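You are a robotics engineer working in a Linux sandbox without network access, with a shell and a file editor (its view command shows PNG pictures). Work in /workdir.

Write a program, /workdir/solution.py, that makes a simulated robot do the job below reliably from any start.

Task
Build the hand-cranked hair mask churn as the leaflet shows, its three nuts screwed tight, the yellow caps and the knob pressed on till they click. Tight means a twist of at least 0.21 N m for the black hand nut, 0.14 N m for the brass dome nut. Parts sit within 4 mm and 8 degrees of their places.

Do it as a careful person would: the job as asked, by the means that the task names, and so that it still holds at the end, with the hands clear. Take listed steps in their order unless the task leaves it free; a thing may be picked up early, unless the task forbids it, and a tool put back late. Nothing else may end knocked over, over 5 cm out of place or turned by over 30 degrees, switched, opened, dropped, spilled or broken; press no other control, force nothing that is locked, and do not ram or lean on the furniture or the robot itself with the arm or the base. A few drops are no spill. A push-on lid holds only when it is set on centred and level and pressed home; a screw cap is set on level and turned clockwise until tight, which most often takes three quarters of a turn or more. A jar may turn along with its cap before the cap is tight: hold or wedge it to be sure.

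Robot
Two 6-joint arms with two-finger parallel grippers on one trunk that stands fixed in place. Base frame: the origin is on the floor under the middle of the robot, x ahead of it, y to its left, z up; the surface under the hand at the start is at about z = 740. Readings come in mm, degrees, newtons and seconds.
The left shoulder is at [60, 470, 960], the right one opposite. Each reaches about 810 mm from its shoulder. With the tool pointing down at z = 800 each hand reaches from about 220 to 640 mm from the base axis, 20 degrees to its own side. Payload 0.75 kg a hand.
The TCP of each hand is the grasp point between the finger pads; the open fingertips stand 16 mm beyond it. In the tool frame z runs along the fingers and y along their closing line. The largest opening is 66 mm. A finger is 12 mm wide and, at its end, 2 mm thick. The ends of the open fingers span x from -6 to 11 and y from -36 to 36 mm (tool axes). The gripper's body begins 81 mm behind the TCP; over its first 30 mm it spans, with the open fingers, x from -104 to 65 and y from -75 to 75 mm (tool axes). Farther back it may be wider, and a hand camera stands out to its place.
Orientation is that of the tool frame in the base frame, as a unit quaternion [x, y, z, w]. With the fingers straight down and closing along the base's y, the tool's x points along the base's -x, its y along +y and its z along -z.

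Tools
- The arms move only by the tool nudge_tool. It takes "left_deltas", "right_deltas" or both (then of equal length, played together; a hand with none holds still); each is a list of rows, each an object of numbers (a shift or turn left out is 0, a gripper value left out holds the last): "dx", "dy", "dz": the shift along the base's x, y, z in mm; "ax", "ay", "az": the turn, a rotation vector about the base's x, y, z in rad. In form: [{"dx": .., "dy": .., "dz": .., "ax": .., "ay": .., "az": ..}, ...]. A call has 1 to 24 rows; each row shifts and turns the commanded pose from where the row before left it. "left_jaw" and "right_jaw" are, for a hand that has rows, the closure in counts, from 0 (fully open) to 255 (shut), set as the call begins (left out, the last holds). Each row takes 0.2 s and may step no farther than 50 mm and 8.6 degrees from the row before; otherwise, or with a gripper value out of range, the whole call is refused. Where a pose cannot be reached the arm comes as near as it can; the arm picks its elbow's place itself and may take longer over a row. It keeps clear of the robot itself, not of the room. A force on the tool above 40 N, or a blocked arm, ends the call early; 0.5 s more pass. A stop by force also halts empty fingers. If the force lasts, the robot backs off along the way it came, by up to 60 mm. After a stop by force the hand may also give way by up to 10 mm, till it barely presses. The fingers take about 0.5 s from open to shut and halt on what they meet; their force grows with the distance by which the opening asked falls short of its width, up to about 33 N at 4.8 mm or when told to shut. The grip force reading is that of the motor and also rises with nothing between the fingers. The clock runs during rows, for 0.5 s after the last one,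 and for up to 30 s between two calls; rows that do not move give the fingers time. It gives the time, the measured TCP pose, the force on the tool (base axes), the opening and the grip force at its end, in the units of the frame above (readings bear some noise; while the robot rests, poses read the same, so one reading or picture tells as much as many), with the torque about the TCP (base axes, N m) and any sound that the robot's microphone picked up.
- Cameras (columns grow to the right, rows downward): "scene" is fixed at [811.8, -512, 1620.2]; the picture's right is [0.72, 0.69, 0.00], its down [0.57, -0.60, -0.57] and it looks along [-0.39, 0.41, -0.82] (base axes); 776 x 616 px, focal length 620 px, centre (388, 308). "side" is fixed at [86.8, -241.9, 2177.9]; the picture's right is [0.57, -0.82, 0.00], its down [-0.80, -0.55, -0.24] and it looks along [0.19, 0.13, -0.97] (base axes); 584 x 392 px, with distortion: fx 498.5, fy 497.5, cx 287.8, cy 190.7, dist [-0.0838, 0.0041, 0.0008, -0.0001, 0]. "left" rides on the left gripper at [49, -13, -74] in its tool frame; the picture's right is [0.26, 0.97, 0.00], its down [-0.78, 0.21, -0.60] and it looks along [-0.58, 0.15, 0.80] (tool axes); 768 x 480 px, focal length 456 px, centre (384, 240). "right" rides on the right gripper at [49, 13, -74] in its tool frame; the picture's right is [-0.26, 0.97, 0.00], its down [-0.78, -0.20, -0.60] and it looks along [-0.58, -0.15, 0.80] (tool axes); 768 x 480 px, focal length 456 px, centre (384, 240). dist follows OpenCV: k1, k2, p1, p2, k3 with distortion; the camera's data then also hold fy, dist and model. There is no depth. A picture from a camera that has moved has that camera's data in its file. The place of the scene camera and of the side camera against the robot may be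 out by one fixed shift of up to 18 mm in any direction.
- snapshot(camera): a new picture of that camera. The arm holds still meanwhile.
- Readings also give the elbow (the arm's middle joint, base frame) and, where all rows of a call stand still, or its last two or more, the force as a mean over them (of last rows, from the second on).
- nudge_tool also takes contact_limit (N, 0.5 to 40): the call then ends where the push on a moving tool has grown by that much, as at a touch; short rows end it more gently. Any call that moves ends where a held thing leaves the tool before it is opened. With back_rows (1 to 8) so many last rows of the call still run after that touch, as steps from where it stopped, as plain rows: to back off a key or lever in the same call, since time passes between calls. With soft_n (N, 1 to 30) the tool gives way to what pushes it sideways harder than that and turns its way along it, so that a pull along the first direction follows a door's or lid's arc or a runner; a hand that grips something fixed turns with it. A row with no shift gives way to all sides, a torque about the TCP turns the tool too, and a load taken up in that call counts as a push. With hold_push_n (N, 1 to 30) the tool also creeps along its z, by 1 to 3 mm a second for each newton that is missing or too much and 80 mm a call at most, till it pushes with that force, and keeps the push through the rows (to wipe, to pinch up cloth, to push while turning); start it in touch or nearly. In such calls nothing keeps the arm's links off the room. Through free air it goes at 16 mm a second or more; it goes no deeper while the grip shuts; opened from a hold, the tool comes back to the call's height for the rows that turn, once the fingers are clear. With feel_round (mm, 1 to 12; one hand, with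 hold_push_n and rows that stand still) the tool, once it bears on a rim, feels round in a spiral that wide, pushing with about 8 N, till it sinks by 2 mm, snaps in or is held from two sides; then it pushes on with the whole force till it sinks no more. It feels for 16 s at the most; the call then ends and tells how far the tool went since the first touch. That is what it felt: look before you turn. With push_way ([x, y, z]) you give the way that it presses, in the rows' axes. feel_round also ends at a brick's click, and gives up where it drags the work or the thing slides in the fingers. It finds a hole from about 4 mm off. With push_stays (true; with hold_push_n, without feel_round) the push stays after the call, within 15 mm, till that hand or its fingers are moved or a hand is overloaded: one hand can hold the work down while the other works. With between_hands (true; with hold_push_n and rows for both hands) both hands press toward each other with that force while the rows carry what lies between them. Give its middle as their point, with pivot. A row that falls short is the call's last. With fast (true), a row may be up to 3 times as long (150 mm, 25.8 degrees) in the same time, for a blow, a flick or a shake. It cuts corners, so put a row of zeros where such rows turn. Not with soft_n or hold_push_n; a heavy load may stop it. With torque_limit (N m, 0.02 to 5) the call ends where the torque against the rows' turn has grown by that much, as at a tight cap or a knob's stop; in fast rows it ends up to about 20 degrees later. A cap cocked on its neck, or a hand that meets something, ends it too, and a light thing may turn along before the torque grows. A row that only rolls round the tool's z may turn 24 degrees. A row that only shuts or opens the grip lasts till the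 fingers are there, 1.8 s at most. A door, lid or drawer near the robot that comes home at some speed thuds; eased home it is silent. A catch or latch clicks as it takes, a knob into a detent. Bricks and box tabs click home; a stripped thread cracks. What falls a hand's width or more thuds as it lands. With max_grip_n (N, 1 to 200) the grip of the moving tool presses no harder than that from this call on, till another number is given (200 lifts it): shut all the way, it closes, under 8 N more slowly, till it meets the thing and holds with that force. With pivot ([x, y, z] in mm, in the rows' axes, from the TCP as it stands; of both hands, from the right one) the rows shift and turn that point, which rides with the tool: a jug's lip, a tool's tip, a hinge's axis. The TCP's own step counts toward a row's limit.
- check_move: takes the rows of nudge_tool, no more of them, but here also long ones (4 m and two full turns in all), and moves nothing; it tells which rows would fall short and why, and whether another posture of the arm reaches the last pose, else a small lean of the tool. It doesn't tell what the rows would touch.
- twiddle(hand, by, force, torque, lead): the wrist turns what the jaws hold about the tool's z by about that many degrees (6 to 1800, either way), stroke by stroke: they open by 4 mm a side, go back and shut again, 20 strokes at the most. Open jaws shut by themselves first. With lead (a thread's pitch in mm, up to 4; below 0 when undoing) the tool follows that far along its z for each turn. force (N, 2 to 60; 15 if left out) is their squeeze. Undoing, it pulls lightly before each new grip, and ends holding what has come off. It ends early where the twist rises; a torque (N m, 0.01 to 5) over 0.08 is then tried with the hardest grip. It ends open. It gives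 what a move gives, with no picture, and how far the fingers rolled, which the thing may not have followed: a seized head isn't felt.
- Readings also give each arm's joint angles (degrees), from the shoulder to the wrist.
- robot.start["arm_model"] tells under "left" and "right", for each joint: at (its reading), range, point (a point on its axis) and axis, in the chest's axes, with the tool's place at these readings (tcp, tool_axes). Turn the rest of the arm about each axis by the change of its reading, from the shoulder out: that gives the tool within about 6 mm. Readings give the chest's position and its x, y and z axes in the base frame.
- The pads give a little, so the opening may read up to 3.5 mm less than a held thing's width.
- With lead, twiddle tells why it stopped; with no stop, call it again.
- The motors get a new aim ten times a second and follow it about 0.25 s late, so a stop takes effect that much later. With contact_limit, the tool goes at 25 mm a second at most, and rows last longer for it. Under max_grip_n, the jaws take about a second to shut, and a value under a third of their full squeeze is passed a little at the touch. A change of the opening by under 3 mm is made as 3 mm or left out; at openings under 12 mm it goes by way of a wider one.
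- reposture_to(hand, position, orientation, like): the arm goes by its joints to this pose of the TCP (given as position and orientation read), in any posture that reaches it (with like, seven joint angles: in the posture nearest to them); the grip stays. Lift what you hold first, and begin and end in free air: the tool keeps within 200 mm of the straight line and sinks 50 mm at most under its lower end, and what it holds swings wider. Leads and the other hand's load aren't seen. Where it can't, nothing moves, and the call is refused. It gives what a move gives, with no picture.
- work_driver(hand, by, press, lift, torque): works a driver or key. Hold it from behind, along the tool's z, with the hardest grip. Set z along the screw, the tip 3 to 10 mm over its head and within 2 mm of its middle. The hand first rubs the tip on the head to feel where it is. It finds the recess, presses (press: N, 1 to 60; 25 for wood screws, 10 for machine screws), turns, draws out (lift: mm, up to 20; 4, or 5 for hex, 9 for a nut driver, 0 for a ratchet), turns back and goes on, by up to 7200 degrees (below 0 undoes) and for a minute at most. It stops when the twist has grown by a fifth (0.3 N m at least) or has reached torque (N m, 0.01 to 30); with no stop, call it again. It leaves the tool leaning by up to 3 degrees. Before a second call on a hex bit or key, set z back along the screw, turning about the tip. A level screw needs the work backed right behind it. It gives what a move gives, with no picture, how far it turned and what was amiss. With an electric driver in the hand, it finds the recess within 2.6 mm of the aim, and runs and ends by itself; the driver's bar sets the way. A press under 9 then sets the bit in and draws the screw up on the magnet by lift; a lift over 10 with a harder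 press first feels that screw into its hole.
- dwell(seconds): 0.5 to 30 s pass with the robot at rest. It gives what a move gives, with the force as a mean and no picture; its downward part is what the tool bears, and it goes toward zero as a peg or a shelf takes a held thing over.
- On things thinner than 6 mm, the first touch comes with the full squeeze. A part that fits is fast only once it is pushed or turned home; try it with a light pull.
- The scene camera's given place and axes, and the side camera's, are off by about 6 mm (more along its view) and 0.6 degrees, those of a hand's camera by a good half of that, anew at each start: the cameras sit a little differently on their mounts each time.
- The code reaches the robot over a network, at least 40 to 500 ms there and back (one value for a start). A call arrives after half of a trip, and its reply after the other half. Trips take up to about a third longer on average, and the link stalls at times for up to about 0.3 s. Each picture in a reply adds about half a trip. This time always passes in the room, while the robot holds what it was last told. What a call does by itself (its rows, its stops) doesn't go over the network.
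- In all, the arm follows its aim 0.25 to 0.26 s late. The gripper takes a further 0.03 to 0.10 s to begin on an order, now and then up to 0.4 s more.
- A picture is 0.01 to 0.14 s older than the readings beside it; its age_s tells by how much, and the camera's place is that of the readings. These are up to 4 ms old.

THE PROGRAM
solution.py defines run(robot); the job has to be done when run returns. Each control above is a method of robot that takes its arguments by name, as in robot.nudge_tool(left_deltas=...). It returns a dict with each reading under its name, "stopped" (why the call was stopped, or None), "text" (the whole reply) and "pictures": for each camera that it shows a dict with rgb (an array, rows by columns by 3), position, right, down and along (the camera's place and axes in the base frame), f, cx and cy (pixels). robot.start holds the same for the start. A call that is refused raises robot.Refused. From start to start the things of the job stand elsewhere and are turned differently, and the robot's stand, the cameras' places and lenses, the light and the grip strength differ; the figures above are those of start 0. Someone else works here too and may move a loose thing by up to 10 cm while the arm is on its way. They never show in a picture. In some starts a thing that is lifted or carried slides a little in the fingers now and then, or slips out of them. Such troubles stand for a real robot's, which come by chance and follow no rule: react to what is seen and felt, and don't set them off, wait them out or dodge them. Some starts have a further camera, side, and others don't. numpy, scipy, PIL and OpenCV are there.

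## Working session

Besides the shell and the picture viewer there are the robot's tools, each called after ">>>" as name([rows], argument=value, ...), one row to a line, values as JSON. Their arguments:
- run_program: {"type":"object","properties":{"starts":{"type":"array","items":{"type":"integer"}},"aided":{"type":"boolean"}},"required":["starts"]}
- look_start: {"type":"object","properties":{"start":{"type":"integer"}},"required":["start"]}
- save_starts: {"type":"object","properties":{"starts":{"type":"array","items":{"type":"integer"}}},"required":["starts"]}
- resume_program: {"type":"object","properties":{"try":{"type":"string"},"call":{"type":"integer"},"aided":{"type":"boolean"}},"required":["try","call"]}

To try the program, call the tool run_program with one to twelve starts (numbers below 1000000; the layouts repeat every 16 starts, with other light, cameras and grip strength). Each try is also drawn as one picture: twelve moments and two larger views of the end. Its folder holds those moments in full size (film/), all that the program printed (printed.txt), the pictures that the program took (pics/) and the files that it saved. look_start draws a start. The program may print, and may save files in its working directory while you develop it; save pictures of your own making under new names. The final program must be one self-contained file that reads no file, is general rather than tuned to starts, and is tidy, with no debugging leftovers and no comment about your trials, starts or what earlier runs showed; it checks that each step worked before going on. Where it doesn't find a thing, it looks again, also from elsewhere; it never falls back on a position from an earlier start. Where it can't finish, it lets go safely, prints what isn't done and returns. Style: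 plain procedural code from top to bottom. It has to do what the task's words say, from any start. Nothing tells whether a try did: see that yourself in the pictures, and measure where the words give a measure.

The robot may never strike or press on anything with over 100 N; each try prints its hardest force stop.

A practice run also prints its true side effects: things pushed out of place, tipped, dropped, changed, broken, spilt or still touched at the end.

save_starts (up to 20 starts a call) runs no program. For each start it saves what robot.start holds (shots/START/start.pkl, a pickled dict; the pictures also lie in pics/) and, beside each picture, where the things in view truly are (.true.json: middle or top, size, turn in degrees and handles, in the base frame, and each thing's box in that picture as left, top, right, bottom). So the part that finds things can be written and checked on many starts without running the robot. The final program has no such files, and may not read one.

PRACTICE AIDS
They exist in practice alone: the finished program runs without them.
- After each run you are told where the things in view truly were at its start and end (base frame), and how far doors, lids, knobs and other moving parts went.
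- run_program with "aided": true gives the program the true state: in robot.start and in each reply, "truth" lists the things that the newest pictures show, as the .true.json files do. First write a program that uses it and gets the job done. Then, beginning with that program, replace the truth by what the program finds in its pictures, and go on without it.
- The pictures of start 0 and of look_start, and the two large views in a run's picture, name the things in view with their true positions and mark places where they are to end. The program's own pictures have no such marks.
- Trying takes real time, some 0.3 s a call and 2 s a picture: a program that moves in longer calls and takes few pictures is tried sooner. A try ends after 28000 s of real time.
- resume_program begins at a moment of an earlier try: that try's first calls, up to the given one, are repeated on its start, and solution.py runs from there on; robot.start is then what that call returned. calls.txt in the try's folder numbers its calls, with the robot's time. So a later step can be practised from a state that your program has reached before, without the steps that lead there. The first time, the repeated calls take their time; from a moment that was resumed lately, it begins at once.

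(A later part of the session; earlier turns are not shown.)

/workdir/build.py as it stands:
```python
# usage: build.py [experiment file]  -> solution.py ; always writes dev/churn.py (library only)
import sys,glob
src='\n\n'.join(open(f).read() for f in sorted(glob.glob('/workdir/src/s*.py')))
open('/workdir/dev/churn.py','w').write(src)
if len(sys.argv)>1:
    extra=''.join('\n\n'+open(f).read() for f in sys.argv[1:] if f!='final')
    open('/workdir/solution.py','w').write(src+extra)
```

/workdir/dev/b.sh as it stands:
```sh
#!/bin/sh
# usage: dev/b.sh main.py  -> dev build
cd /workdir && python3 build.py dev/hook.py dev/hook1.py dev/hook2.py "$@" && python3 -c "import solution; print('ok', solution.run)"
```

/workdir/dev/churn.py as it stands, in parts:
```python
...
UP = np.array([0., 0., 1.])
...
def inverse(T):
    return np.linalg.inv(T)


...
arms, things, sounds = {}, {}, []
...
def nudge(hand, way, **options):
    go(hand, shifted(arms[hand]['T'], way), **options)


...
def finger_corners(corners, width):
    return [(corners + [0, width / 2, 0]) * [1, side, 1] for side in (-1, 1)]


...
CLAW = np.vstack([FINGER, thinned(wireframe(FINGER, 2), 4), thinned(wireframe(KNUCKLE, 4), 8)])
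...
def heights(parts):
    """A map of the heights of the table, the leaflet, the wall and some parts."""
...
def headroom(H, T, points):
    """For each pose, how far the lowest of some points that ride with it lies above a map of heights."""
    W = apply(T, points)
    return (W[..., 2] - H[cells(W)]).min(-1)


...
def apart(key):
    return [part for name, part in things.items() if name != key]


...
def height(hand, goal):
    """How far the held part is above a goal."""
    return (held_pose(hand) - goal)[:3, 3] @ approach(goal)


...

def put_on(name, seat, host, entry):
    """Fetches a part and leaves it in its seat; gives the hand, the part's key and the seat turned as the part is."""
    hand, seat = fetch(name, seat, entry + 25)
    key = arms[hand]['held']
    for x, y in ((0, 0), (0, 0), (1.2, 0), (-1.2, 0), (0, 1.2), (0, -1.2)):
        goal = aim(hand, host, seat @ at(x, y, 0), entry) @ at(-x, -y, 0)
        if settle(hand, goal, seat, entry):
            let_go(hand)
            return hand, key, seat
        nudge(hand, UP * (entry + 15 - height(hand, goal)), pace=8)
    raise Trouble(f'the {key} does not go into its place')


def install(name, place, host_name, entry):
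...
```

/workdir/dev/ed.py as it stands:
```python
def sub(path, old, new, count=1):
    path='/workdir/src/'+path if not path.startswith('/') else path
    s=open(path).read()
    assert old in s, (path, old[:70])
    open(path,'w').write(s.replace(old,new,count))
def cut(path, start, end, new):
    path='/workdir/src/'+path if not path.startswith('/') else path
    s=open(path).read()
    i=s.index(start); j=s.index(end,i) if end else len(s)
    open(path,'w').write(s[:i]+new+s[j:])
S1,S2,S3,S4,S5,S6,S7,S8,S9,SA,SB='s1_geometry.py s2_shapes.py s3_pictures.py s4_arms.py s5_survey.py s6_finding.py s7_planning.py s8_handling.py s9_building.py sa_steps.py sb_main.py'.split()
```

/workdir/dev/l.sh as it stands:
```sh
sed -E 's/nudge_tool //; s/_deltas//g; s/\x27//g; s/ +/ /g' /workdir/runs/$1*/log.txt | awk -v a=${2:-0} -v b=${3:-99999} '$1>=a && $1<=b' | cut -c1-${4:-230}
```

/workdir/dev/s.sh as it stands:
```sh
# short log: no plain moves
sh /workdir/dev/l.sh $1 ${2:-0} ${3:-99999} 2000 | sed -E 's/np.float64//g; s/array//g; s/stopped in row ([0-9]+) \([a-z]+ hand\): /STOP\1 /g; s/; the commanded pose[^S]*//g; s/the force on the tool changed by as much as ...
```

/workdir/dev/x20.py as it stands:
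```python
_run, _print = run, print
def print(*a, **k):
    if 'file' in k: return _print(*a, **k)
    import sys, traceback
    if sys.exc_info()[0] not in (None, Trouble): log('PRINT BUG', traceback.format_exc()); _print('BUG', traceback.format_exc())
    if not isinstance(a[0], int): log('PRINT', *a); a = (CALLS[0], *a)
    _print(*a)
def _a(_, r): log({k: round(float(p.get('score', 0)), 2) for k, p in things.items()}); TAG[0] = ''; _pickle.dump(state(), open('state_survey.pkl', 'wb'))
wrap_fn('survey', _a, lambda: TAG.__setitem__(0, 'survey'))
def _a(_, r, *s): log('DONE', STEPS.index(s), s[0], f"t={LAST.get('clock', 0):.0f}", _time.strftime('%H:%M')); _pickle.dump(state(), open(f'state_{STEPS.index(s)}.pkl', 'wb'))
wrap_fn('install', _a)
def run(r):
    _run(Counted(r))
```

```bash
cd /workdir; sh dev/l.sh 038_start18 676 700 170 | cut -c1-170
```

```text
676 {right: 3} t=1644 r p=[462.8 -15. 896.3] F=[-2. -2.3 1.3] w=45.8 g=32.8 
676 lower 15 True [ 1.6 -0.5 14.7] [-2. -2.3 1.3]
676 lower 15 True [ 1.6 -0.5 14.7] [-2. -2.3 1.3]
676 lower 16 True [ 1.6 -0.5 14.7] [-2. -2.3 1.3]
677 {right: 4} t=1646 r p=[462.2 -13.9 891.6] F=[-2.3 -1.8 3.8] w=45.8 g=32.8 
678 {right: 3} t=1648 r p=[462.4 -13.7 891.3] F=[ 3.9 5.5 -0.4] w=45.8 g=33.2 
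679 {right: 4} t=1650 r p=[463. -13.1 891.7] F=[-3.1 -2.2 9.4] w=45.8 g=33.2 
679 lower 7 False [ 2.1 1.4 10.1] [-3.1 -2.2 9.4]
680 {right: 24} t=1656 r p=[463. -14.1 894.2] F=[-1.5 -0.7 0.8] w=45.8 g=33.0 
680 rub [ 2.4 0.1 12.7] [-1.5 -0.7 0.8]
681 {right: 3} t=1657 r p=[462.7 -13.7 891.6] F=[-6.1 -6.6 3.9] w=45.8 g=33.0 
682 {right: 3} t=1659 r p=[462.9 -13.3 891.5] F=[-2.8 -1.2 8.7] w=45.8 g=33.0 
682 lower 7 False [ 2.3 1. 10. ] [-2.8 -1.2 8.7]
683 {right: 2} t=1660 r p=[462.8 -13. 891.7] F=[-3.5 -4.6 7.6] w=45.8 g=32.8 
684 {right: 3} t=1662 r p=[462.8 -13. 891.7] F=[-7.6 -8.3 4.7] w=45.8 g=32.9 
684 lower 7 False [ 1.8 1.5 10.1] [-7.6 -8.3 4.7]
685 {right: 1} t=1663 r p=[464.4 -12.5 900.8] F=[-0.3 -0.2 -3.8] w=45.8 g=32.5 
686 {right: 2} t=1664 r p=[462.9 -12.1 900.9] F=[7.2 7.9 3.3] w=45.8 g=32.5 
687 {right: 4} t=1666 r p=[464.7 -11.1 899.9] F=[-1.6 -1.4 15.8] w=45.8 g=32.8 
687 lower 7 False [ 4.1 3.9 18.5] [-1.6 -1.4 15.8]
688 {right: 1} t=1667 r p=[464.7 -10.8 902.9] F=[ 0.9 0. -2.8] w=45.8 g=33.4 
689 {right: 4} t=1669 r p=[464.1 -12.2 901.7] F=[-4.5 -6.2 4.9] w=45.8 g=32.8 
690 {right: 4} t=1671 r p=[467. -9.5 901.9] F=[ 3. 1.4 13.7] w=45.8 g=32.6 
690 lower 7 False [ 6.7 5.1 20.2] [ 3. 1.4 13.7]
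691 {right: 1} t=1672 r p=[466.8 -9. 903.7] F=[ 0.2 0.2 -2.9] w=45.8 g=33.1 
692 {right: 6} t=1675 r p=[460.6 -14.6 893.9] F=[-7.1 -6.2 -0.2] w=45.8 g=32.9 
693 {right: 3} t=1676 r p=[461.6 -13.9 890.2] F=[-3. -3. 5.] w=45.8 g=33.3 
694 {right: 3} t=1678 r p=[461.1 -14.2 890.1] F=[4.6 5. 8.9] w=45.8 g=33.1 
695 {right: 4} t=1680 r p=[462.2 -13.2 889.9] F=[ 5.3 3.9 10.8] w=45.8 g=32.9 
695 lower 7 True [1.5 2. 9.3] [ 5.3 3.9 10.8]
696 {right: 2} t=1681 r p=[462.4 -13.1 889.9] F=[-1.5 -3.2 7.4] w=45.8 g=33.0 
697 {right: 3} t=1683 r p=[462.5 -13. 889.9] F=[-0.4 -1.7 9. ] w=45.8 g=33.0 
698 {right: 4} t=1685 r p=[462.9 -12.9 889.6] F=[-1.1 -2.1 11.4] w=45.8 g=33.0 
698 lower 7 True [2.3 2.3 8.8] [-1.1 -2.1 11.4]
699 {right: 4} t=1686 r p=[463.2 -12.7 889.5] F=[-1. -2.5 13.7] w=45.8 g=32.9 
699 lower 0.5 False [2.4 2.7 8.6] [-1. -2.5 13.7]
700 {right: 4} t=1688 r p=[463.1 -11.7 918.1] F=[ 0.7 1.7 -2.9] w=45.8 g=32.6 
```

```bash
cd /workdir/dev; export OMP_NUM_THREADS=1; python3 - <<'E'
from ed import *
sub(SA,'''def put_on(name, seat, host, entry):''','''def fouls(hand, goal):
    """Tells whether the fingers would meet something before the held part, as it now lies in them, is at a goal."""
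    arm = arms[hand]
    return headroom(heights(apart(arm['held'])), goal @ inverse(arm['grip']), np.vstack(finger_corners(CLAW, arm['width']))) < -4


def put_on(name, seat, host, entry):''')
sub(SA,'''        nudge(hand, UP * (entry + 15 - height(hand, goal)), pace=8)
''','''        nudge(hand, UP * (entry + 15 - height(hand, goal)), pace=8)
        if fouls(hand, goal):
            break
''')
E
python3 ../build.py; (FAULT=5 timeout 500 python3 t_dry.py 9 | cut -c1-1500) ; cd ..; sh dev/b.sh dev/x20.py
```

```text
9 8 [] 130 {'rows': 6167, 'calls': 856, 'strokes': 8} [463,-45,90] pot:L25 !!Trouble: the pot is not where it was.@pick<pick_<fetch<put_on<install pot:L25 bar:L-25 pad:R30 pad:L25 !!Trouble: it is unclear how the paddle lies in the fingers.@aim<put_on<install pad:L25 sle:L5 sle:R10 sle:L10 bri:R15 [467,-21,100] nut:R-5 nut:L-0 !!Trouble: the nut is not on its thread.@tighten<install !!Trouble: the churn is not where it was.@need_churn<tighten<install nut:R-0 !!Trouble: the churn is not where it was.@need_churn<tighten<install col:R15 bus:R25 bus:L20 gea:R15 gea:R-30 cap:R25 cap:R30 !!Trouble: it is unclear how the cap 2 lies in the fingers.@aim<put_on<install cap:L30 !!Trouble: the churn is not where it was.@need_churn<aim<put_on<install cap:R30 big:R10 big:R15 cra:R15 [460,-73,90] dom:R-0 !!Trouble: the churn is not where it was.@need_churn<tighten<install kno:R80 kno:R50 !!Trouble: the knob does not go into its place.@put_on<install kno:R10
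ok <function run at 0x7fc55c97fec0>
```

>>> run_program(starts=[54,56])

```text
start 54: the program ran to its end; ended at 2785 s after 1300 calls; force stops 55, the hardest at 54 N; side effects: none; picture: runs/040_start54/film.png
truly, at the start (base frame, mm): churn base middle [493.0, 10.0, 808.0], turned -90.0 degrees; enamel pot middle [550.0, 232.0, 783.0], turned -90.0 degrees; pivot bar middle [568.0, 378.0, 768.0], turned -75.0 degrees; wire paddle middle [416.0, 174.0, 800.0], turned 15.0 degrees; black sleeve middle [408.0, 360.0, 789.0], turned -90.0 degrees; brass bush middle [317.0, 216.0, 755.0], turned -157.0 degrees; small gear middle [322.0, -425.0, 746.0], turned 100.0 degrees; wire paddle middle [362.0, 497.0, 753.0], turned -7.0 degrees; black sleeve middle [343.0, 360.0, 789.0], turned -90.0 degrees; brass bush middle [444.0, 429.0, 748.0], turned 156.0 degrees; small gear middle [466.0, -363.0, 754.0], turned -5.0 degrees; green bridge middle [353.0, 10.0, 791.0], turned -90.0 degrees; steel collar middle [470.0, -180.0, 752.0], turned -90.0 degrees; big gear middle [558.0, -180.0, 770.0], turned 121.0 degrees; crank arm middle [392.0, -214.0, 761.0], turned 73.0 degrees; yellow shaft cap middle [541.0, -281.0, 755.0], turned -133.0 degrees
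truly, at the end (base frame, mm): churn base middle [456.0, -28.0, 808.0], turned -91.0 degrees; enamel pot middle [457.0, -2.0, 801.0], turned -147.0 degrees; pivot bar middle [460.0, -3.0, 790.0], turned -109.0 degrees; wire paddle middle [455.0, -23.0, 834.0], turned 99.0 degrees; black sleeve middle [455.0, -133.0, 807.0], turned -151.0 degrees; brass bush middle [457.0, 18.0, 856.0], turned 124.0 degrees; small gear middle [279.0, 58.0, 751.0], turned 13.0 degrees; wire paddle middle [458.0, 21.0, 808.0], turned -113.0 degrees; black sleeve middle [457.0, 77.0, 807.0], turned -136.0 degrees; brass bush middle [456.0, -23.0, 856.0], turned 19.0 degrees; small gear middle [455.0, -23.0, 870.0], turned 8.0 degrees; green bridge middle [456.0, -28.0, 883.0], turned -91.0 degrees; steel collar middle [455.0, -73.0, 860.0], turned 179.0 degrees; big gear middle [557.0, -179.0, 770.0], turned 121.0 degrees; crank arm middle [391.0, -213.0, 761.0], turned 73.0 degrees; yellow shaft cap middle [389.0, 150.0, 755.0], turned -58.0 degrees
929 Trouble: the cap 2 does not go into its place.
1043 Trouble: the cap 2 does not go into its place.
1162 Trouble: the cap 2 does not go into its place.
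1286 Trouble: the cap 2 does not go into its place.
1286 Giving up, since the cap 2 does not go into its place. Not built on: cap, big gear, crank, dome nut, knob.

start 56: the program ran to its end; ended at 2231 s after 1067 calls; force stops 0; side effects: none; picture: runs/040_start56/film.png
truly, at the start (base frame, mm): churn base middle [493.0, -90.0, 808.0], turned -90.0 degrees; enamel pot middle [550.0, 132.0, 783.0], turned -90.0 degrees; pivot bar middle [602.0, 297.0, 768.0], turned 162.0 degrees; wire paddle middle [404.0, 99.0, 800.0], turned 20.0 degrees; black sleeve middle [408.0, 260.0, 789.0], turned -90.0 degrees; brass bush middle [312.0, 91.0, 755.0], turned 52.0 degrees; small gear middle [593.0, -443.0, 754.0], turned -92.0 degrees; wire paddle middle [297.0, 321.0, 792.0], turned -24.0 degrees; black sleeve middle [343.0, 260.0, 789.0], turned -90.0 degrees; brass bush middle [395.0, 307.0, 755.0], turned 135.0 degrees; small gear middle [450.0, -404.0, 754.0], turned 24.0 degrees; green bridge middle [353.0, -90.0, 791.0], turned -90.0 degrees; steel collar middle [449.0, -338.0, 752.0], turned 64.0 degrees; big gear middle [592.0, -312.0, 770.0], turned -109.0 degrees; crank arm middle [403.0, -295.0, 761.0], turned -90.0 degrees; yellow shaft cap middle [464.0, -511.0, 747.0], turned 88.0 degrees
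truly, at the end (base frame, mm): churn base middle [480.0, -111.0, 808.0], turned -89.0 degrees; enamel pot middle [479.0, -87.0, 801.0], turned -160.0 degrees; pivot bar middle [478.0, -87.0, 790.0], turned 92.0 degrees; wire paddle middle [479.0, -107.0, 834.0], turned 1.0 degrees; black sleeve middle [482.0, -217.0, 807.0], turned -138.0 degrees; brass bush middle [478.0, -107.0, 856.0], turned 96.0 degrees; small gear middle [479.0, -107.0, 870.0], turned 4.0 degrees; wire paddle middle [477.0, -67.0, 834.0], turned -89.0 degrees; black sleeve middle [477.0, -6.0, 807.0], turned -119.0 degrees; brass bush middle [477.0, -68.0, 856.0], turned -134.0 degrees; small gear middle [477.0, -67.0, 870.0], turned 89.0 degrees; green bridge middle [479.0, -112.0, 883.0], turned -89.0 degrees; big gear middle [480.0, -157.0, 886.0], turned 88.0 degrees; crank arm middle [460.0, -157.0, 910.0], turned 179.0 degrees; yellow shaft cap middle [479.0, -107.0, 883.0], turned 118.0 degrees; black hand nut middle [477.0, -6.0, 864.0], turned -77.0 degrees
73 Trouble: the pot is not where it was.
91 found pot 0.56 [508.5 223.1 783. ] tilt 0 was [550.8 137.7 782.8]
604 Trouble: the bush has slipped out of the right hand.
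630 found bush 0.61 [370.4   3.2 755.2] tilt 0 was [433.3 -70.6 910.8]
668 Trouble: the bush 2 is not where it was.
681 found bush 2 0.68 [397.  301.7 755. ] tilt 2 was [394.  311.4 755.6]
898 Trouble: the crank is not where it was.
910 found crank 0.56 [ 411.9 -262.8  760.9] tilt 0 was [ 406.8 -290.1  760.7]
1067 The churn is built.
```

```bash
cd /workdir; grep -E "DONE|PRINT|slid" runs/040_start54/log.txt | cut -c1-200; grep -E "DONE|PRINT|slid" runs/040_start56/log.txt | cut -c1-200
```

```text
72 slid [494.6   8.9 748. ] [462.6 -31.1 748. ] [459.5 -29.9 747.8] 576 590
97 DONE 0 pot t=234 17:31
139 DONE 1 bar t=326 17:33
179 DONE 2 paddle t=423 17:36
214 DONE 3 paddle t=512 17:39
270 DONE 4 sleeve t=625 17:42
312 DONE 5 sleeve t=706 17:44
421 DONE 6 bridge t=963 17:51
524 DONE 7 nut t=1188 17:58
613 DONE 8 nut t=1390 18:06
645 DONE 9 collar t=1450 18:08
681 DONE 10 bush t=1524 18:11
718 DONE 11 bush t=1594 18:12
752 DONE 12 gear t=1671 18:14
782 DONE 13 gear t=1737 18:16
812 DONE 14 cap t=1792 18:17
929 PRINT Trouble: the cap 2 does not go into its place.
1043 PRINT Trouble: the cap 2 does not go into its place.
1162 PRINT Trouble: the cap 2 does not go into its place.
1286 PRINT Trouble: the cap 2 does not go into its place.
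1286 PRINT Giving up, since the cap 2 does not go into its place. Not built on: cap, big gear, crank, dome nut, knob.
70 slid [495.4 -85.2 748. ] [463.4 -45.2 748. ] [462.1 -44.1 748.4] 587 583
73 PRINT Trouble: the pot is not where it was.
113 DONE 0 pot t=265 17:31
146 DONE 1 bar t=331 17:33
177 DONE 2 paddle t=394 17:34
213 DONE 3 paddle t=478 17:37
264 DONE 4 sleeve t=567 17:39
297 DONE 5 sleeve t=624 17:41
355 DONE 6 bridge t=764 17:44
384 slid [463.  -43.  746.3] [ 479.  -159.   746.3] [ 475.1 -160.8  747.4] 583 530
484 DONE 7 nut t=1033 17:53
561 DONE 8 nut t=1192 18:00
594 DONE 9 collar t=1252 18:01
604 PRINT Trouble: the bush has slipped out of the right hand.
663 DONE 10 bush t=1395 18:04
668 PRINT Trouble: the bush 2 is not where it was.
718 DONE 11 bush t=1520 18:07
745 DONE 12 gear t=1576 18:09
772 DONE 13 gear t=1630 18:10
803 DONE 14 cap t=1691 18:12
827 DONE 15 cap t=1734 18:13
862 DONE 16 big gear t=1802 18:15
894 slid [ 471.9 -161.7  747.5] [ 483.9 -105.7  747.5] [ 482.6 -106.9  747.5] 642 559
898 PRINT Trouble: the crank is not where it was.
939 DONE 17 crank t=1966 18:19
1011 DONE 18 dome nut t=2113 18:26
1065 DONE 19 knob t=2222 18:29
1067 PRINT The churn is built.
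```

View /workdir/runs/040_start54/film.png

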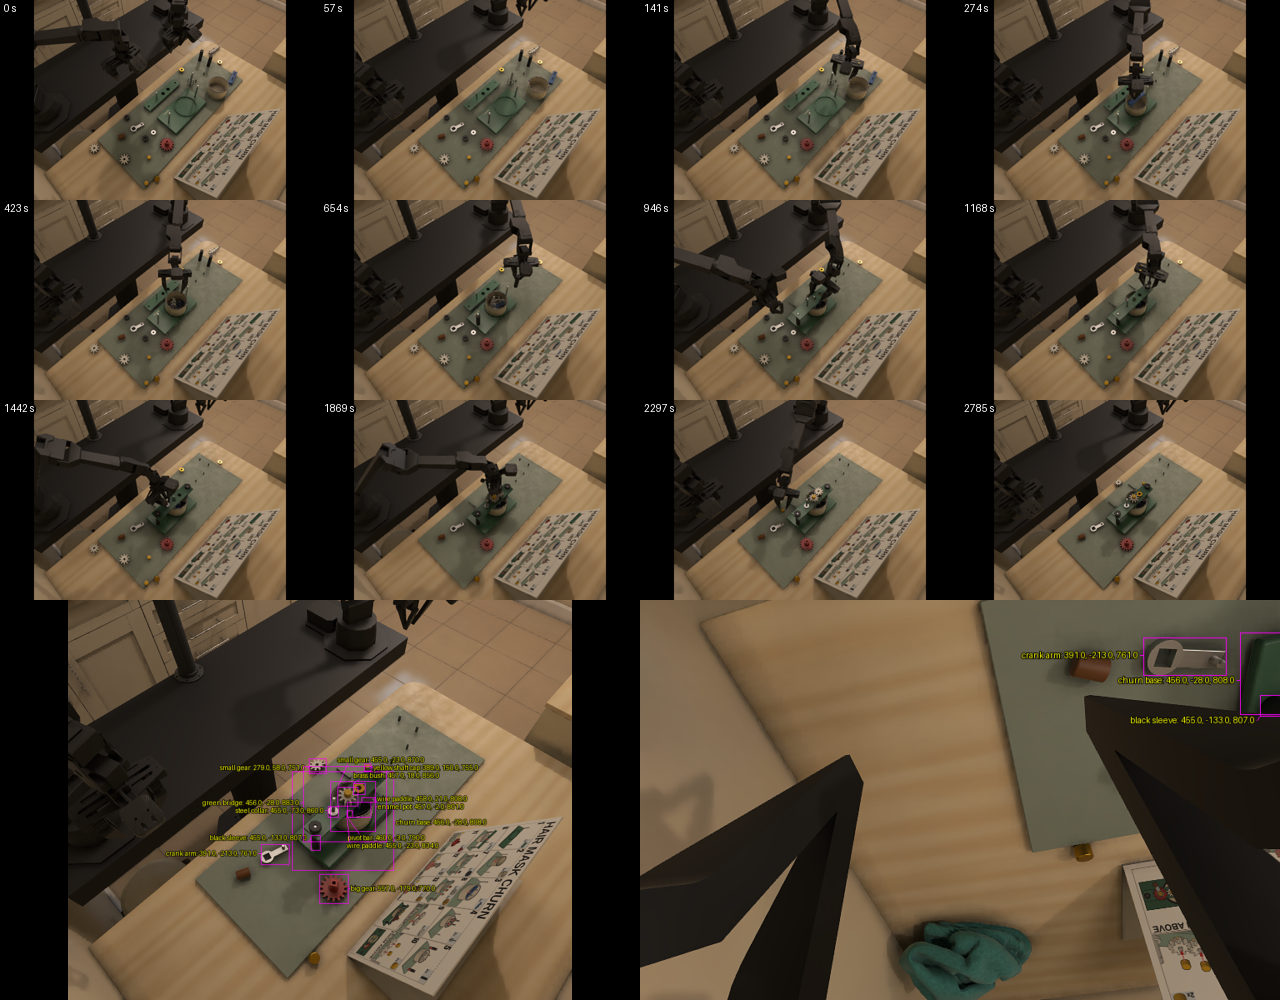

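View /workdir/runs/040_start56/film.png

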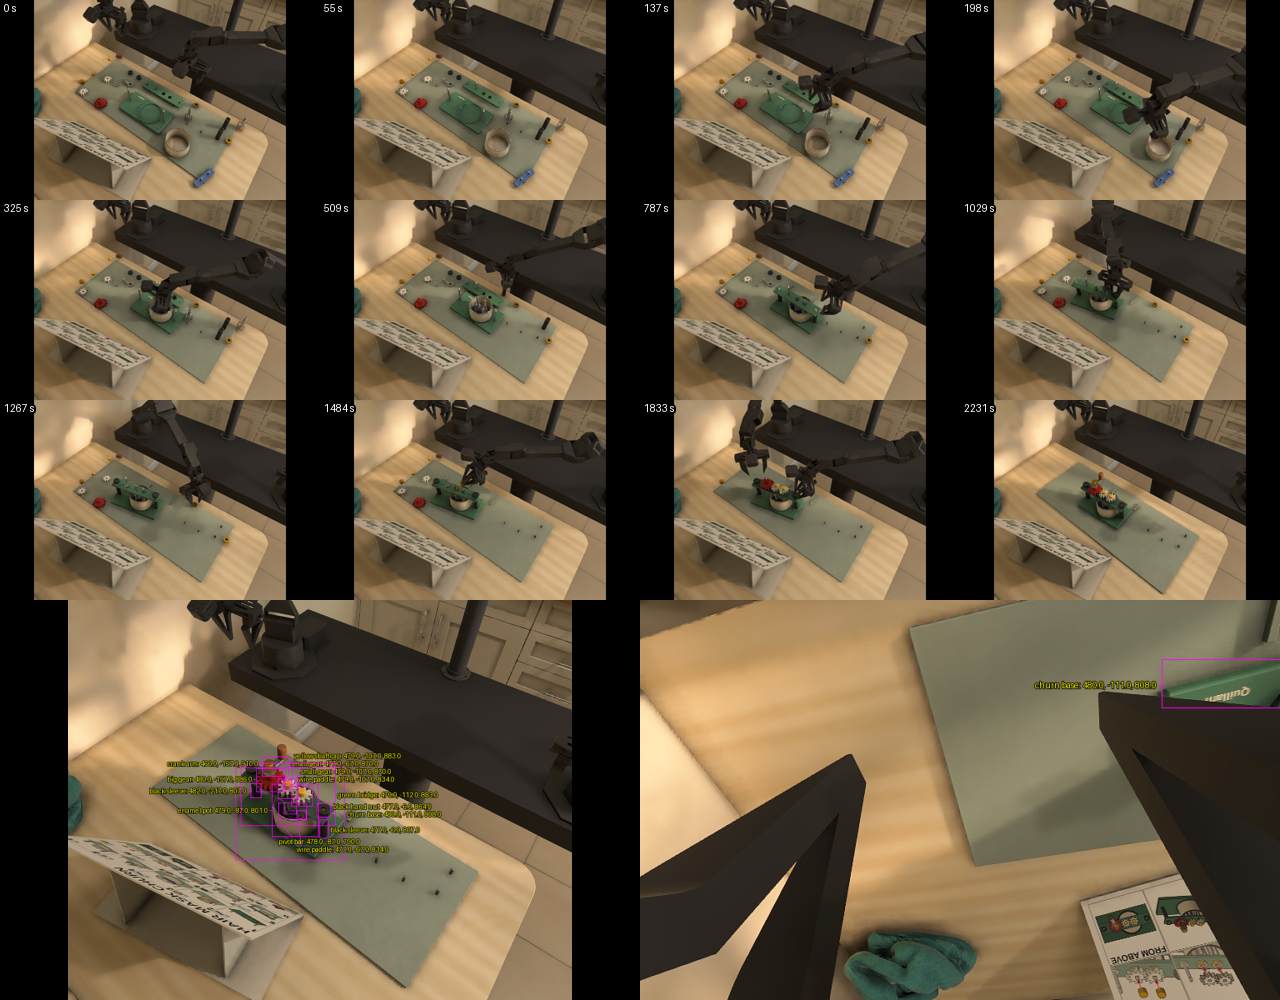

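```bash
cd /workdir; sh dev/s.sh 040_start54 782 900 200 | grep -v snapshot | head -150
```

```text
782 churn True ((0.74), 501) [ 0.1 0.2 -0.1] [0.1 0.1 0.1] z -0.7
782 part gear 2 True 0.95 [-1.9 -2.4 0.5] [ 0.1 -0.1 0.2] at [ 42.6 1.8 116.5] tool [ 9.4 -2.3 49.3]
782 part gear 2 True 0.92 [-1.6 -1.8 -0. ] [ 0.2 -0.2 0. ] at [ 43.1 1.6 116. ] tool [ 9.8 -2.5 49.9]
782 verify gear 2 0.92 mine [ 43.1 1.6 122. ] yaw 179.1 tilt 0.3
782 DONE 13 gear t=1737 18:16
785 part cap True 0.6 [-0.6 0.4 -0.2] [ 0.3 -1.1 -0.1] at [-332.9 -156.5 -0. ] tool [-24.7 6. 89.7]
785 wrong way cap -0.11 1
787 part cap True 0.74 [-0. -0.6 -0.2] [-0.7 -1.9 -0.1] at [-333.5 -156.4 -0.2] tool [-15.3 -8.4 85.2]
787 wrong way cap -0.13 1
787 plan cap [458.9 -29.3] 0.7 [(right, (0.7), tilt, 20, ([458.8, -24.2, 876.3]))]
789 part cap True 0.78 [ 0.2 -0.2 -0.5] [-0.2 0.1 0. ] at [-333.7 -156.6 -0.6] tool [-27.1 13.7 41.3]
789 wrong way cap -0.09 1
794 {right: 1, max_grip_n: 200, right_jaw: 255} t=1762 r p=[ 607.9 -367.9 769.5] F=[1.3 0.5 5.4] w=17.1 g=32.9 
798 grip True ((0.98), 40) [-0.2 -0.3 0.3] [ 0.1 -0.1 -0.1]
798 churn True ((0.76), 365) [-0.4 -0.5 0.5] [ 0. 0.1 -0. ] z -0.2
798 part paddle True 0.68 [-0.6 0.1 -0. ] [-0. -0.3 0.2] at [ 5. -0.3 34. ] tool [ 11.7 16.6 137.7]
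802 hover 16 [ 0.4 -0.4 16.2]
803 grip True ((0.96), 40) [-0. 0. 0.] [ 0. -0.3 -0. ]
803 churn True ((0.73), 385) [-0.3 -0.1 -0.4] [-0. 0. 0.1] z -0.6
803 aimed cap right [ 0.6 -0.6 16.6] mine [ 5.4 -0.5 152.6] yaw -20.0 tilt 0.7 | host mine [ 5.1 -0.1 85.5] yaw -4.8 tilt 0.3 | cam [-56.7 55.1 75.9]
805 lower 2 True [-0.1 -1.1 3. ] [1.4 1.5 2.7]
805 lower 2 True [-0.1 -1.1 3. ] [1.4 1.5 2.7]
806 lower 0.5 True [-0.1 -1.1 1.2] [2.2 2. 3.9]
807 {right: 9} t=1788 r p=[455.7 -25.9 896.2] F=[ 7.1 8.2 25.7] w=16.8 g=33.2 heard: snap
807 bear 24 [ 3.2 0.4 126.6] [ 7.1 8.2 25.7]
812 churn True ((0.7), 449) [ 0.4 0.2 -0.2] [ 0.1 -0. 0. ] z -0.8
812 part cap True 0.83 [-0.7 -1.1 -1.3] [0.1 0.1 0. ] at [ 3.8 0.6 127.7] tool [-3.2 0.7 42.8]
812 part cap True 0.72 [-1.1 -1.6 -0. ] [-0. -0. -0.] at [ 3.4 1. 129. ] tool [-2.6 0.4 41.5]
812 verify cap 0.72 mine [ 3.4 1.1 136. ] yaw -20.2 tilt 0.0
812 DONE 14 cap t=1792 18:17
812 plan cap 2 [458.7 -29.8] 1.8 [(right, (1.8), tilt, 25, ([459.6, 15.2, 876.2]))]
817 part cap 2 True 0.78 [-1. -0.4 -1.2] [0.1 0. 0. ] at [-251.2 -87.2 -0.5] tool [-5.6 5.5 42.1]
817 wrong way cap -0.09 1
821 {right: 1, max_grip_n: 200, right_jaw: 255} t=1810 r p=[ 538.9 -281.7 768. ] F=[-3. -2. 1.] w=16.5 g=33.3 
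827 grip True ((0.89), 46) [-0.7 -0.1 -0.2] [-0. -0.3 0. ]
827 churn True ((0.66), 242) [-0.6 -0.8 0.5] [-0.1 -0. -0. ] z -0.3
827 part paddle 2 False 0.43 [0. 0. 0.] [0. 0. 0.] at [45. -0. 34.] tool [-34.5 32.3 126.7]
831 hover 16 [ 0.6 0.6 17.4]
832 grip True ((0.99), 46) [ 0. -0. -0.] [-0. 0.1 0. ]
832 churn True ((0.63), 255) [-0.2 0.5 -0.2] [0. 0. 0.] z -0.5
832 aimed cap 2 right [ 0.2 0.2 17.6] mine [ 45.2 0.2 153.6] yaw -15.8 tilt 0.2 | host mine [45. 0. 85.5] yaw -90.9 tilt 0.0 | cam [-48.3 66.8 69.8]
834 lower 2 True [ 0.7 -0.8 2.8] [1. 0.6 2.5]
834 lower 2 True [ 0.7 -0.8 2.8] [1. 0.6 2.5]
835 lower 0.5 True [ 0.7 -0.7 1.5] [ 1.1 -0.6 2.4]
836 bear 24 [ 43.7 0.8 126.5] [ 6.8 8.8 29.3]
837 {right: 10} t=1844 r p=[455.1 12.7 895.2] F=[-4.6 -6.4 -1.1] w=16.5 g=33.0 STOP9 the force on the tool passed its limit at 40 N (the readings are from after the stop)
837 bear 33 [ 41.2 2.2 125.3] [-4.6 -6.4 -1.1]
838 {right: 10} t=1847 r p=[455.4 12.6 894.9] F=[-3.6 -3.5 2.1] w=16.5 g=32.5 STOP7 the force on the tool passed its limit at 48 N (the readings are from after the stop)
838 bear 48 [ 40.8 1.7 124.5] [-3.6 -3.5 2.1]
839 {right: 10} t=1848 r p=[455.6 12.7 894.9] F=[-4.5 -3.8 1.5] w=16.5 g=33.0 STOP6 the force on the tool passed its limit at 54 N (the readings are from after the stop)
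839 bear 62 [ 41.3 1.7 124.9] [-4.5 -3.8 1.5]
843 grip True ((0.98), 39) [-1.4 0. -2.4] [-0. -0.6 0. ]
843 churn True ((0.71), 276) [-0.1 -0.8 1.2] [ 0.1 -0.1 -0.1] z 0.8
843 part paddle 2 False 0.43 [0. 0. 0.] [0. 0. 0.] at [45. 0. 34.] tool [-36.2 33.3 122.9]
847 hover 16 [-0.3 -0.6 15.3]
848 grip True ((0.99), 39) [-0. -0. 0.] [-0. -0.2 0. ]
848 churn True ((0.59), 236) [-0.2 0.2 -0.4] [ 0. 0. -0.1] z 0.4
848 aimed cap 2 right [-0.4 -0.8 15.7] mine [ 44.4 -0.7 151.7] yaw -15.8 tilt 0.2 | host mine [45. 0. 85.5] yaw -90.9 tilt 0.0 | cam [-48.3 66.1 68. ]
851 lower 2 True [-0.9 -1.5 -0.1] [1.2 0. 2.3]
851 lower 2 True [-0.9 -1.5 -0.1] [1.2 0. 2.3]
851 lower 0.5 True [-0.9 -1.5 -0.1] [1.2 0. 2.3]
852 bear 24 [ 42.1 -0.4 126. ] [ 8.6 11.2 28.4]
853 {right: 10} t=1876 r p=[456.4 12.7 894.9] F=[-3.5 -4.6 0.2] w=16.5 g=32.9 STOP10 the force on the tool passed its limit at 40 N (the readings are from after the stop)
853 bear 33 [ 42.1 0.3 127. ] [-3.5 -4.6 0.2]
854 {right: 10} t=1878 r p=[456.6 12.8 894.9] F=[-3.8 -3.8 1.9] w=16.5 g=33.1 STOP7 the force on the tool passed its limit at 45 N (the readings are from after the stop)
854 bear 48 [ 42.2 0.3 126.4] [-3.8 -3.8 1.9]
855 {right: 10} t=1879 r p=[456.6 12.7 894.9] F=[-3.3 -4.3 2. ] w=16.5 g=33.2 STOP6 the force on the tool passed its limit at 49 N (the readings are from after the stop)
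855 bear 62 [ 42.4 0.4 126.5] [-3.3 -4.3 2. ]
859 grip True ((0.97), 39) [-0.1 -0.1 0.1] [-0. -0.2 0.1]
859 churn True ((0.68), 223) [0.9 0.7 0.1] [-0. 0. 0.2] z 0.4
859 part paddle 2 False 0.43 [0. 0. 0.] [0. 0. 0.] at [45. 0. 34.] tool [-20.5 18.9 144.8]
863 hover 16 [ 0.3 -0.8 14.3]
864 grip True ((0.99), 38) [ 0.1 0.1 -0.1] [-0. -0.1 0. ]
864 churn True ((0.61), 231) [-0.2 -0.5 -0.9] [-0. 0. -0.] z -0.5
865 hover 16 [ 0.3 0.2 17.3]
866 grip True ((0.99), 38) [-0. 0. -0.] [-0. -0. 0.]
866 churn True ((0.62), 242) [0.1 0.6 0.4] [ 0. -0. -0.] z -0.1
866 aimed cap 2 right [-0.3 0.2 17. ] mine [ 45.9 -0.1 153. ] yaw -16.0 tilt 0.3 | host mine [45. 0. 85.5] yaw -90.9 tilt 0.0 | cam [-47.9 66.3 68.2]
869 lower 2 True [ 1.1 -0.6 1.6] [0.9 1.1 1.2]
869 lower 2 True [ 1.1 -0.6 1.6] [0.9 1.1 1.2]
869 lower 0.5 True [ 1.1 -0.6 1.6] [0.9 1.1 1.2]
870 bear 24 [ 43.5 1.3 126.7] [ 3.6 3.9 22.4]
871 bear 33 [ 43.4 1.4 126.6] [ 5.4 6.3 36. ]
872 {right: 11} t=1913 r p=[455.5 15. 894.9] F=[-3.9 -4.8 0.4] w=16.5 g=32.5 STOP9 the force on the tool passed its limit at 50 N (the readings are from after the stop)
872 bear 48 [ 43.1 2.2 126.9] [-3.9 -4.8 0.4]
873 {right: 10} t=1915 r p=[455.6 15.1 895. ] F=[-3. -5.2 1. ] w=16.5 g=33.0 STOP6 the force on the tool passed its limit at 51 N (the readings are from after the stop)
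873 bear 62 [ 43.5 2.1 127.5] [-3. -5.2 1. ]
877 grip True ((0.97), 38) [-0.1 -0. -0. ] [-0. -0.3 0. ]
877 churn True ((0.62), 170) [-0.1 -0.4 -0.1] [-0. 0. -0.] z -0.2
877 part paddle 2 False 0.43 [0. 0. 0.] [0. 0. 0.] at [45. 0. 34.] tool [-20.8 14.4 138.6]
884 hover 16 [-0.4 -0.8 14. ]
885 grip True ((0.98), 38) [ 0. 0. -0.1] [ 0. -0.1 -0. ]
885 churn True ((0.64), 231) [0.3 0.3 0.2] [ 0. -0. -0.1] z -0.1
885 aimed cap 2 right [-0.7 -0.5 13.9] mine [ 43. 0.1 149.9] yaw -15.9 tilt 0.3 | host mine [45. 0. 85.5] yaw -90.9 tilt 0.0 | cam [-47.4 65.9 68.9]
888 lower 2 True [-1.2 -0.6 1.8] [1.1 0.8 1.9]
888 lower 2 True [-1.2 -0.6 1.8] [1.1 0.8 1.9]
888 lower 0.5 True [-1.2 -0.6 1.8] [1.1 0.8 1.9]
889 bear 24 [ 41.2 1.3 126.9] [ 6.4 6.5 25. ]
890 bear 33 [ 41.3 1.7 126.8] [ 9.2 10.8 35.1]
891 {right: 11} t=1953 r p=[455.7 13.1 894.8] F=[-3.7 -4.1 0.1] w=16.5 g=32.7 STOP8 the force on the tool passed its limit at 42 N (the readings are from after the stop)
891 bear 48 [ 41.1 2.2 126.9] [-3.7 -4.1 0.1]
892 {right: 10} t=1955 r p=[455.5 12.7 895.2] F=[-4.4 -6.4 -1. ] w=16.5 g=33.2 STOP5 the force on the tool passed its limit at 45 N (the readings are from after the stop)
892 bear 62 [ 40.8 2.4 127.6] [-4.4 -6.4 -1. ]
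896 grip True ((0.96), 38) [-0.1 -0. 0.1] [-0. -0.2 0.1]
896 churn True ((0.59), 167) [-0.4 -0.4 -0.2] [-0. 0. 0.] z -0.3
896 part paddle 2 False 0.43 [0. 0. 0.] [0. 0. 0.] at [45. 0. 34.] tool [-20.5 17.4 138.7]
899 hover 16 [-0.1 0.7 13.7]
900 grip True ((0.99), 38) [-0. 0. 0.] [-0. -0.1 0. ]
900 churn True ((0.64), 218) [-0.1 0.1 -0.1] [ 0. -0. -0.] z -0.3
900 aimed cap 2 right [-0.2 0.6 13.8] mine [ 45.3 1.8 149.8] yaw -15.8 tilt 0.3 | host mine [45. 0. 85.5] yaw -90.9 tilt 0.0 | cam [-47.1 65.2 70. ]
```

```bash
cd /workdir; sh dev/s.sh 040_start54 179 421 180 | grep -v snapshot | grep -v -E "^[0-9]+ (hover|churn)" | head -150
```

```text
179 part paddle True 0.62 [-1. -0.3 0.8] [-0.4 -0.2 -1.2] at [ 4.7 1. 34.8] tool [ 24.7 23.2 102.7]
179 part paddle True 0.59 [-0.5 -0.6 0. ] [-0.1 0.1 -0.2] at [ 4.4 0.5 34. ] tool [ 25.4 24.4 103.2]
179 verify paddle 0.59 mine [ 4.5 0.4 85.5] yaw -1.5 tilt 0.2
179 DONE 2 paddle t=423 17:36
179 plan paddle 2 [459.8 -29.5] 8.9 [(left, (8.9), tilt, 50, ([460.1, 15.4, 781.5]))]
179 plan paddle 2 [459.8 34.5] 6.2 [(left, (6.2), tilt, 50, ([459.9, 79.5, 781.4]))]
183 part paddle 2 True 0.5 [ 0. -0.2 -0.8] [ 0.6 -3.1 0.3] at [473.9 107.3 3.8] tool [-42.7 53. 71.4]
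187 {left: 1, max_grip_n: 200, left_jaw: 255} t=450 l p=[372. 525.5 762.3] F=[-2.8 -1.4 5.4] w=10.4 g=32.5 
192 grip True ((0.63), 293) [ 1.8 0.6 -3.1] [-1.3 3.2 -0.3]
192 part bar False 0.54 [0. 0. 0.] [0. 0. 0.] at [25. 0.7 21.7] tool [127.1 24.5 87.7]
196 grip True ((0.59), 305) [-0.8 0. 1. ] [-0.7 -0.3 -0.7]
196 aimed paddle 2 left [ 0.2 -0.8 37.1] mine [ 44.8 0.2 122.6] yaw -89.5 tilt 0.7 | host mine [25. 0.7 41.7] yaw -0.6 tilt 0.1 | cam [80.6 58.8 81.3]
198 lower 22 True [-0.7 -2.2 23.1] [0. 0.9 2.9]
198 lower 22 True [-0.7 -2.2 23.1] [0. 0.9 2.9]
201 lower 0.5 True [-1.1 -3.5 1.9] [-4.8 3.7 3.2]
206 shifted [-2.5 0.3 -1.1]
211 part paddle 2 False 0.5 [0. 0. 0.] [0. 0. 0.] at [45. 0. 34.] tool [-18.4 95.7 90.8]
214 part paddle 2 True 0.55 [-1.2 3.2 -3.5] [-0. -0.7 -0.4] at [48.2 1.3 30.5] tool [ 2.3 53.3 69.3]
214 part paddle 2 True 0.43 [ 0.6 -0.3 0. ] [-0. -0. -0.1] at [44.7 -0.6 34. ] tool [-0.6 56.7 65.7]
214 verify paddle 2 0.43 mine [44.7 -0.6 85.5] yaw -90.9 tilt 0.0
214 DONE 3 paddle t=512 17:39
214 plan sleeve 2 [460.7 -28.1] 3.3 [(left, (0.3), tilt, 5, ([282., 0., 740.])), (right, (0.1), tilt, 10, ([ 460.1, -133.1, 766.6]))]
218 part sleeve 2 True 0.87 [ 0.7 -0.3 -0.5] [-0. 0.3 0. ] at [387.1 51.6 -0.2] tool [-30.6 2.8 93.4]
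222 {left: 1, max_grip_n: 200, left_jaw: 255} t=532 l p=[411.5 359.6 821.5] F=[ 1.5 -0.7 5.8] w=18.2 g=33.0 
227 grip True ((0.85), 139) [ 0.3 0.5 -0.3] [-0.3 -0.1 0.3]
230 lower -1 True [ 0.2 -0.7 -0.9] [0.9 0.1 5.1]
237 part sleeve 2 True 0.92 [-0.2 -1.4 -0.6] [-0. -0.2 -0. ] at [ 25.1 179.5 -8.9] tool [ -0.2 -19.2 117.8]
241 {right: 1, max_grip_n: 200, right_jaw: 255} t=574 r p=[280.2 0.8 815.3] F=[-1.5 -2.5 3.5] w=18.8 g=33.1 
244 grip True ((0.94), 142) [-0.3 -0.2 -0.1] [ 0.1 0. -0.2]
252 grip True ((0.94), 143) [-0. -0.1 0.1] [ 0.1 0. -0.1]
252 aimed sleeve 2 right [ 0.9 -0.3 110.7] mine [-105.7 -0.2 169.7] yaw -150.0 tilt 0.2 | host | cam [-36.2 53.6 143.3]
254 lower 96 True [ 1.3 0.3 96.5] [0.8 0.6 2.1]
254 lower 96 True [ 1.3 0.3 96.5] [0.8 0.6 2.1]
266 lower 0.5 True [1. 0.6 0.7] [-1.7 -0.2 1.4]
270 part sleeve 2 True 0.88 [ 0.4 0.1 -0.5] [-0.2 0. -0. ] at [-104.9 -0.4 17.5] tool [ 0.2 -31.6 90. ]
270 verify sleeve 2 0.88 mine [-105. -0. 59.] yaw -150.1 tilt 0.0
270 DONE 4 sleeve t=625 17:42
270 plan sleeve [458.9 -30.1] 0.6 [(left, (0.6), tilt, 10, ([459. , 74.9, 766.1]))]
273 part sleeve True 0.88 [ 0.3 -0.3 -0.6] [-0.1 0.2 0. ] at [389.5 113.7 -0.7] tool [-30.8 -7.9 91.8]
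277 {left: 1, max_grip_n: 200, left_jaw: 255} t=642 l p=[347.4 362.1 820.9] F=[0. 0.5 6.7] w=18.8 g=33.3 
282 grip True ((0.89), 147) [-0.3 -0.1 -0. ] [ 0.2 -0.3 -0.2]
291 grip True ((0.87), 147) [-0. 0.1 0.1] [-0.1 0.1 0.1]
291 aimed sleeve left [ 0.6 0.6 110.2] mine [104.9 -0.8 169.2] yaw -134.8 tilt 0.1 | host | cam [ 32.9 54.5 138.4]
293 lower 96 True [ 0.7 0.1 95.8] [-3.3 3.5 -0.8]
293 lower 96 True [ 0.7 0.1 95.8] [-3.3 3.5 -0.8]
307 lower 0.5 True [1.5 0.3 1.5] [-3.6 3.6 1.2]
312 part sleeve True 0.8 [-0.1 -0.5 0.1] [0.1 0.3 0. ] at [104.5 0.1 18.1] tool [-34.7 -4.8 90.5]
312 verify sleeve 0.8 mine [105. -0. 59.] yaw -135.7 tilt 0.0
312 DONE 5 sleeve t=706 17:44
312 plan bridge [461. -29.2] 5.6 [(left, (5.6), tilt, 35, ([460.7, -29.5, 847. ]))]
312 plan bridge [461. 70.8] 1.5 [(left, (1.5), tilt, 15, ([461. , 70.8, 847. ]))]
315 part bridge True 0.84 [ 1.3 -0.5 -0.1] [-0.1 -0.2 0.1] at [ 37.3 105.5 8.6] tool [126.2 16.7 103.1]
320 {left: 1, max_grip_n: 200, left_jaw: 255} t=726 l p=[357.3 22.3 775.4] F=[-1.8 3.6 5.1] w=49.8 g=33.1 
326 grip True ((0.84), 440) [-1. 0.1 0.6] [0.1 0.1 0.1]
328 watch [ 1.7 -0.2 3.4] [-0.1 -0.2 0.1]
333 grip True ((0.83), 440) [ 0. -0. -0.] [-0. 0. 0.]
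335 watch [-1.1 -0.2 -1. ] [-0. 0.2 -0. ]
342 grip True ((0.84), 440) [0. 0. 0.] [-0. 0. 0.]
344 watch [-0.1 1.6 -1.9] [0.2 0.1 0. ]
346 grip True ((0.83), 440) [0. 0. 0.] [ 0. 0. -0.]
348 watch [ 0. -0.2 0.4] [-0.1 0.1 -0. ]
355 grip True ((0.82), 440) [-0. 0. 0.] [-0. 0.1 0. ]
357 watch [ 0.7 -0.7 0.6] [-0.1 -0.2 0. ]
357 aimed bridge left [-0.4 1.1 44.4] mine [ -0.3 1. 179.9] yaw -0.1 tilt 0.1 | host | cam [103.4 15.2 45.3]
360 lower 31 True [-0.7 1.1 28.5] [ 2.4 -2. -0.5]
360 lower 31 True [-0.7 1.1 28.5] [ 2.4 -2. -0.5]
362 lower 25 True [-1.4 1. 24.8] [ 1.2 -0.2 -0.6]
363 rub [ 0.2 2.4 15.9] [-2.6 1.2 -1.6]
367 lower 0.5 False [-1.3 0.9 3. ] [1.4 0.9 6.9]
368 bear 24 [ -1.5 1.8 102.7] [10.1 -9.6 24.9]
374 grip True ((0.82), 432) [-0.7 0.1 -0.4] [-0.6 0.3 -0.1]
376 watch [-0.7 -0.1 0.2] [-0.1 -0. -0. ]
379 grip True ((0.83), 432) [ 0. -0. -0.] [-0. 0. -0.]
381 watch [ 0.2 -0.5 0.9] [-0.1 -0.1 -0.1]
388 grip True ((0.83), 432) [-0. 0. 0.] [-0. 0. 0.]
390 watch [-0.5 0.2 -0.7] [ 0.1 0.1 -0.1]
393 grip True ((0.84), 433) [-0. 0. 0.] [-0. 0. 0.]
395 watch [ 0.4 0.6 -0.2] [ 0. 0. -0.]
402 grip True ((0.83), 430) [ 0. -0. -0.] [ 0. 0. -0.]
404 watch [-0.3 -0.4 0. ] [-0. 0. 0.]
404 aimed bridge left [ 0.7 -0.8 43.8] mine [ 0.6 -0.9 179.3] yaw 0.1 tilt 0.2 | host | cam [103.9 14.5 44.4]
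408 lower 31 True [ 0.4 -1.5 29.6] [ 0.3 -0.9 0.6]
408 lower 31 True [ 0.4 -1.5 29.6] [ 0.3 -0.9 0.6]
410 lower 25 True [ 0.6 -0.8 22.7] [-2.7 2.6 -0.7]
411 rub [ 0.5 1.2 15.5] [ 2.1 -2.3 -0.9]
414 lower 0.5 False [-0.8 0.2 5.2] [-2.4 3.6 4.8]
415 bear 24 [ 0.6 2.2 98.8] [ 11.6 -15.2 18.8]
421 part bridge True 0.84 [-0.1 0.2 -0.3] [-0. 0.1 0.1] at [ 0.2 0.1 99.7] tool [46.4 3.7 68.8]
421 verify bridge 0.84 mine [ -0. 0. 135.5] yaw 0.1 tilt 0.0
421 DONE 6 bridge t=963 17:51
421 plan nut [459.3 -27.7] 5.6 [(right, (0.4), tilt, 10, ([322., 0., 748.])), (left, (2.2), tilt, 0, ([460.1, 76.8, 856.5]))]
```

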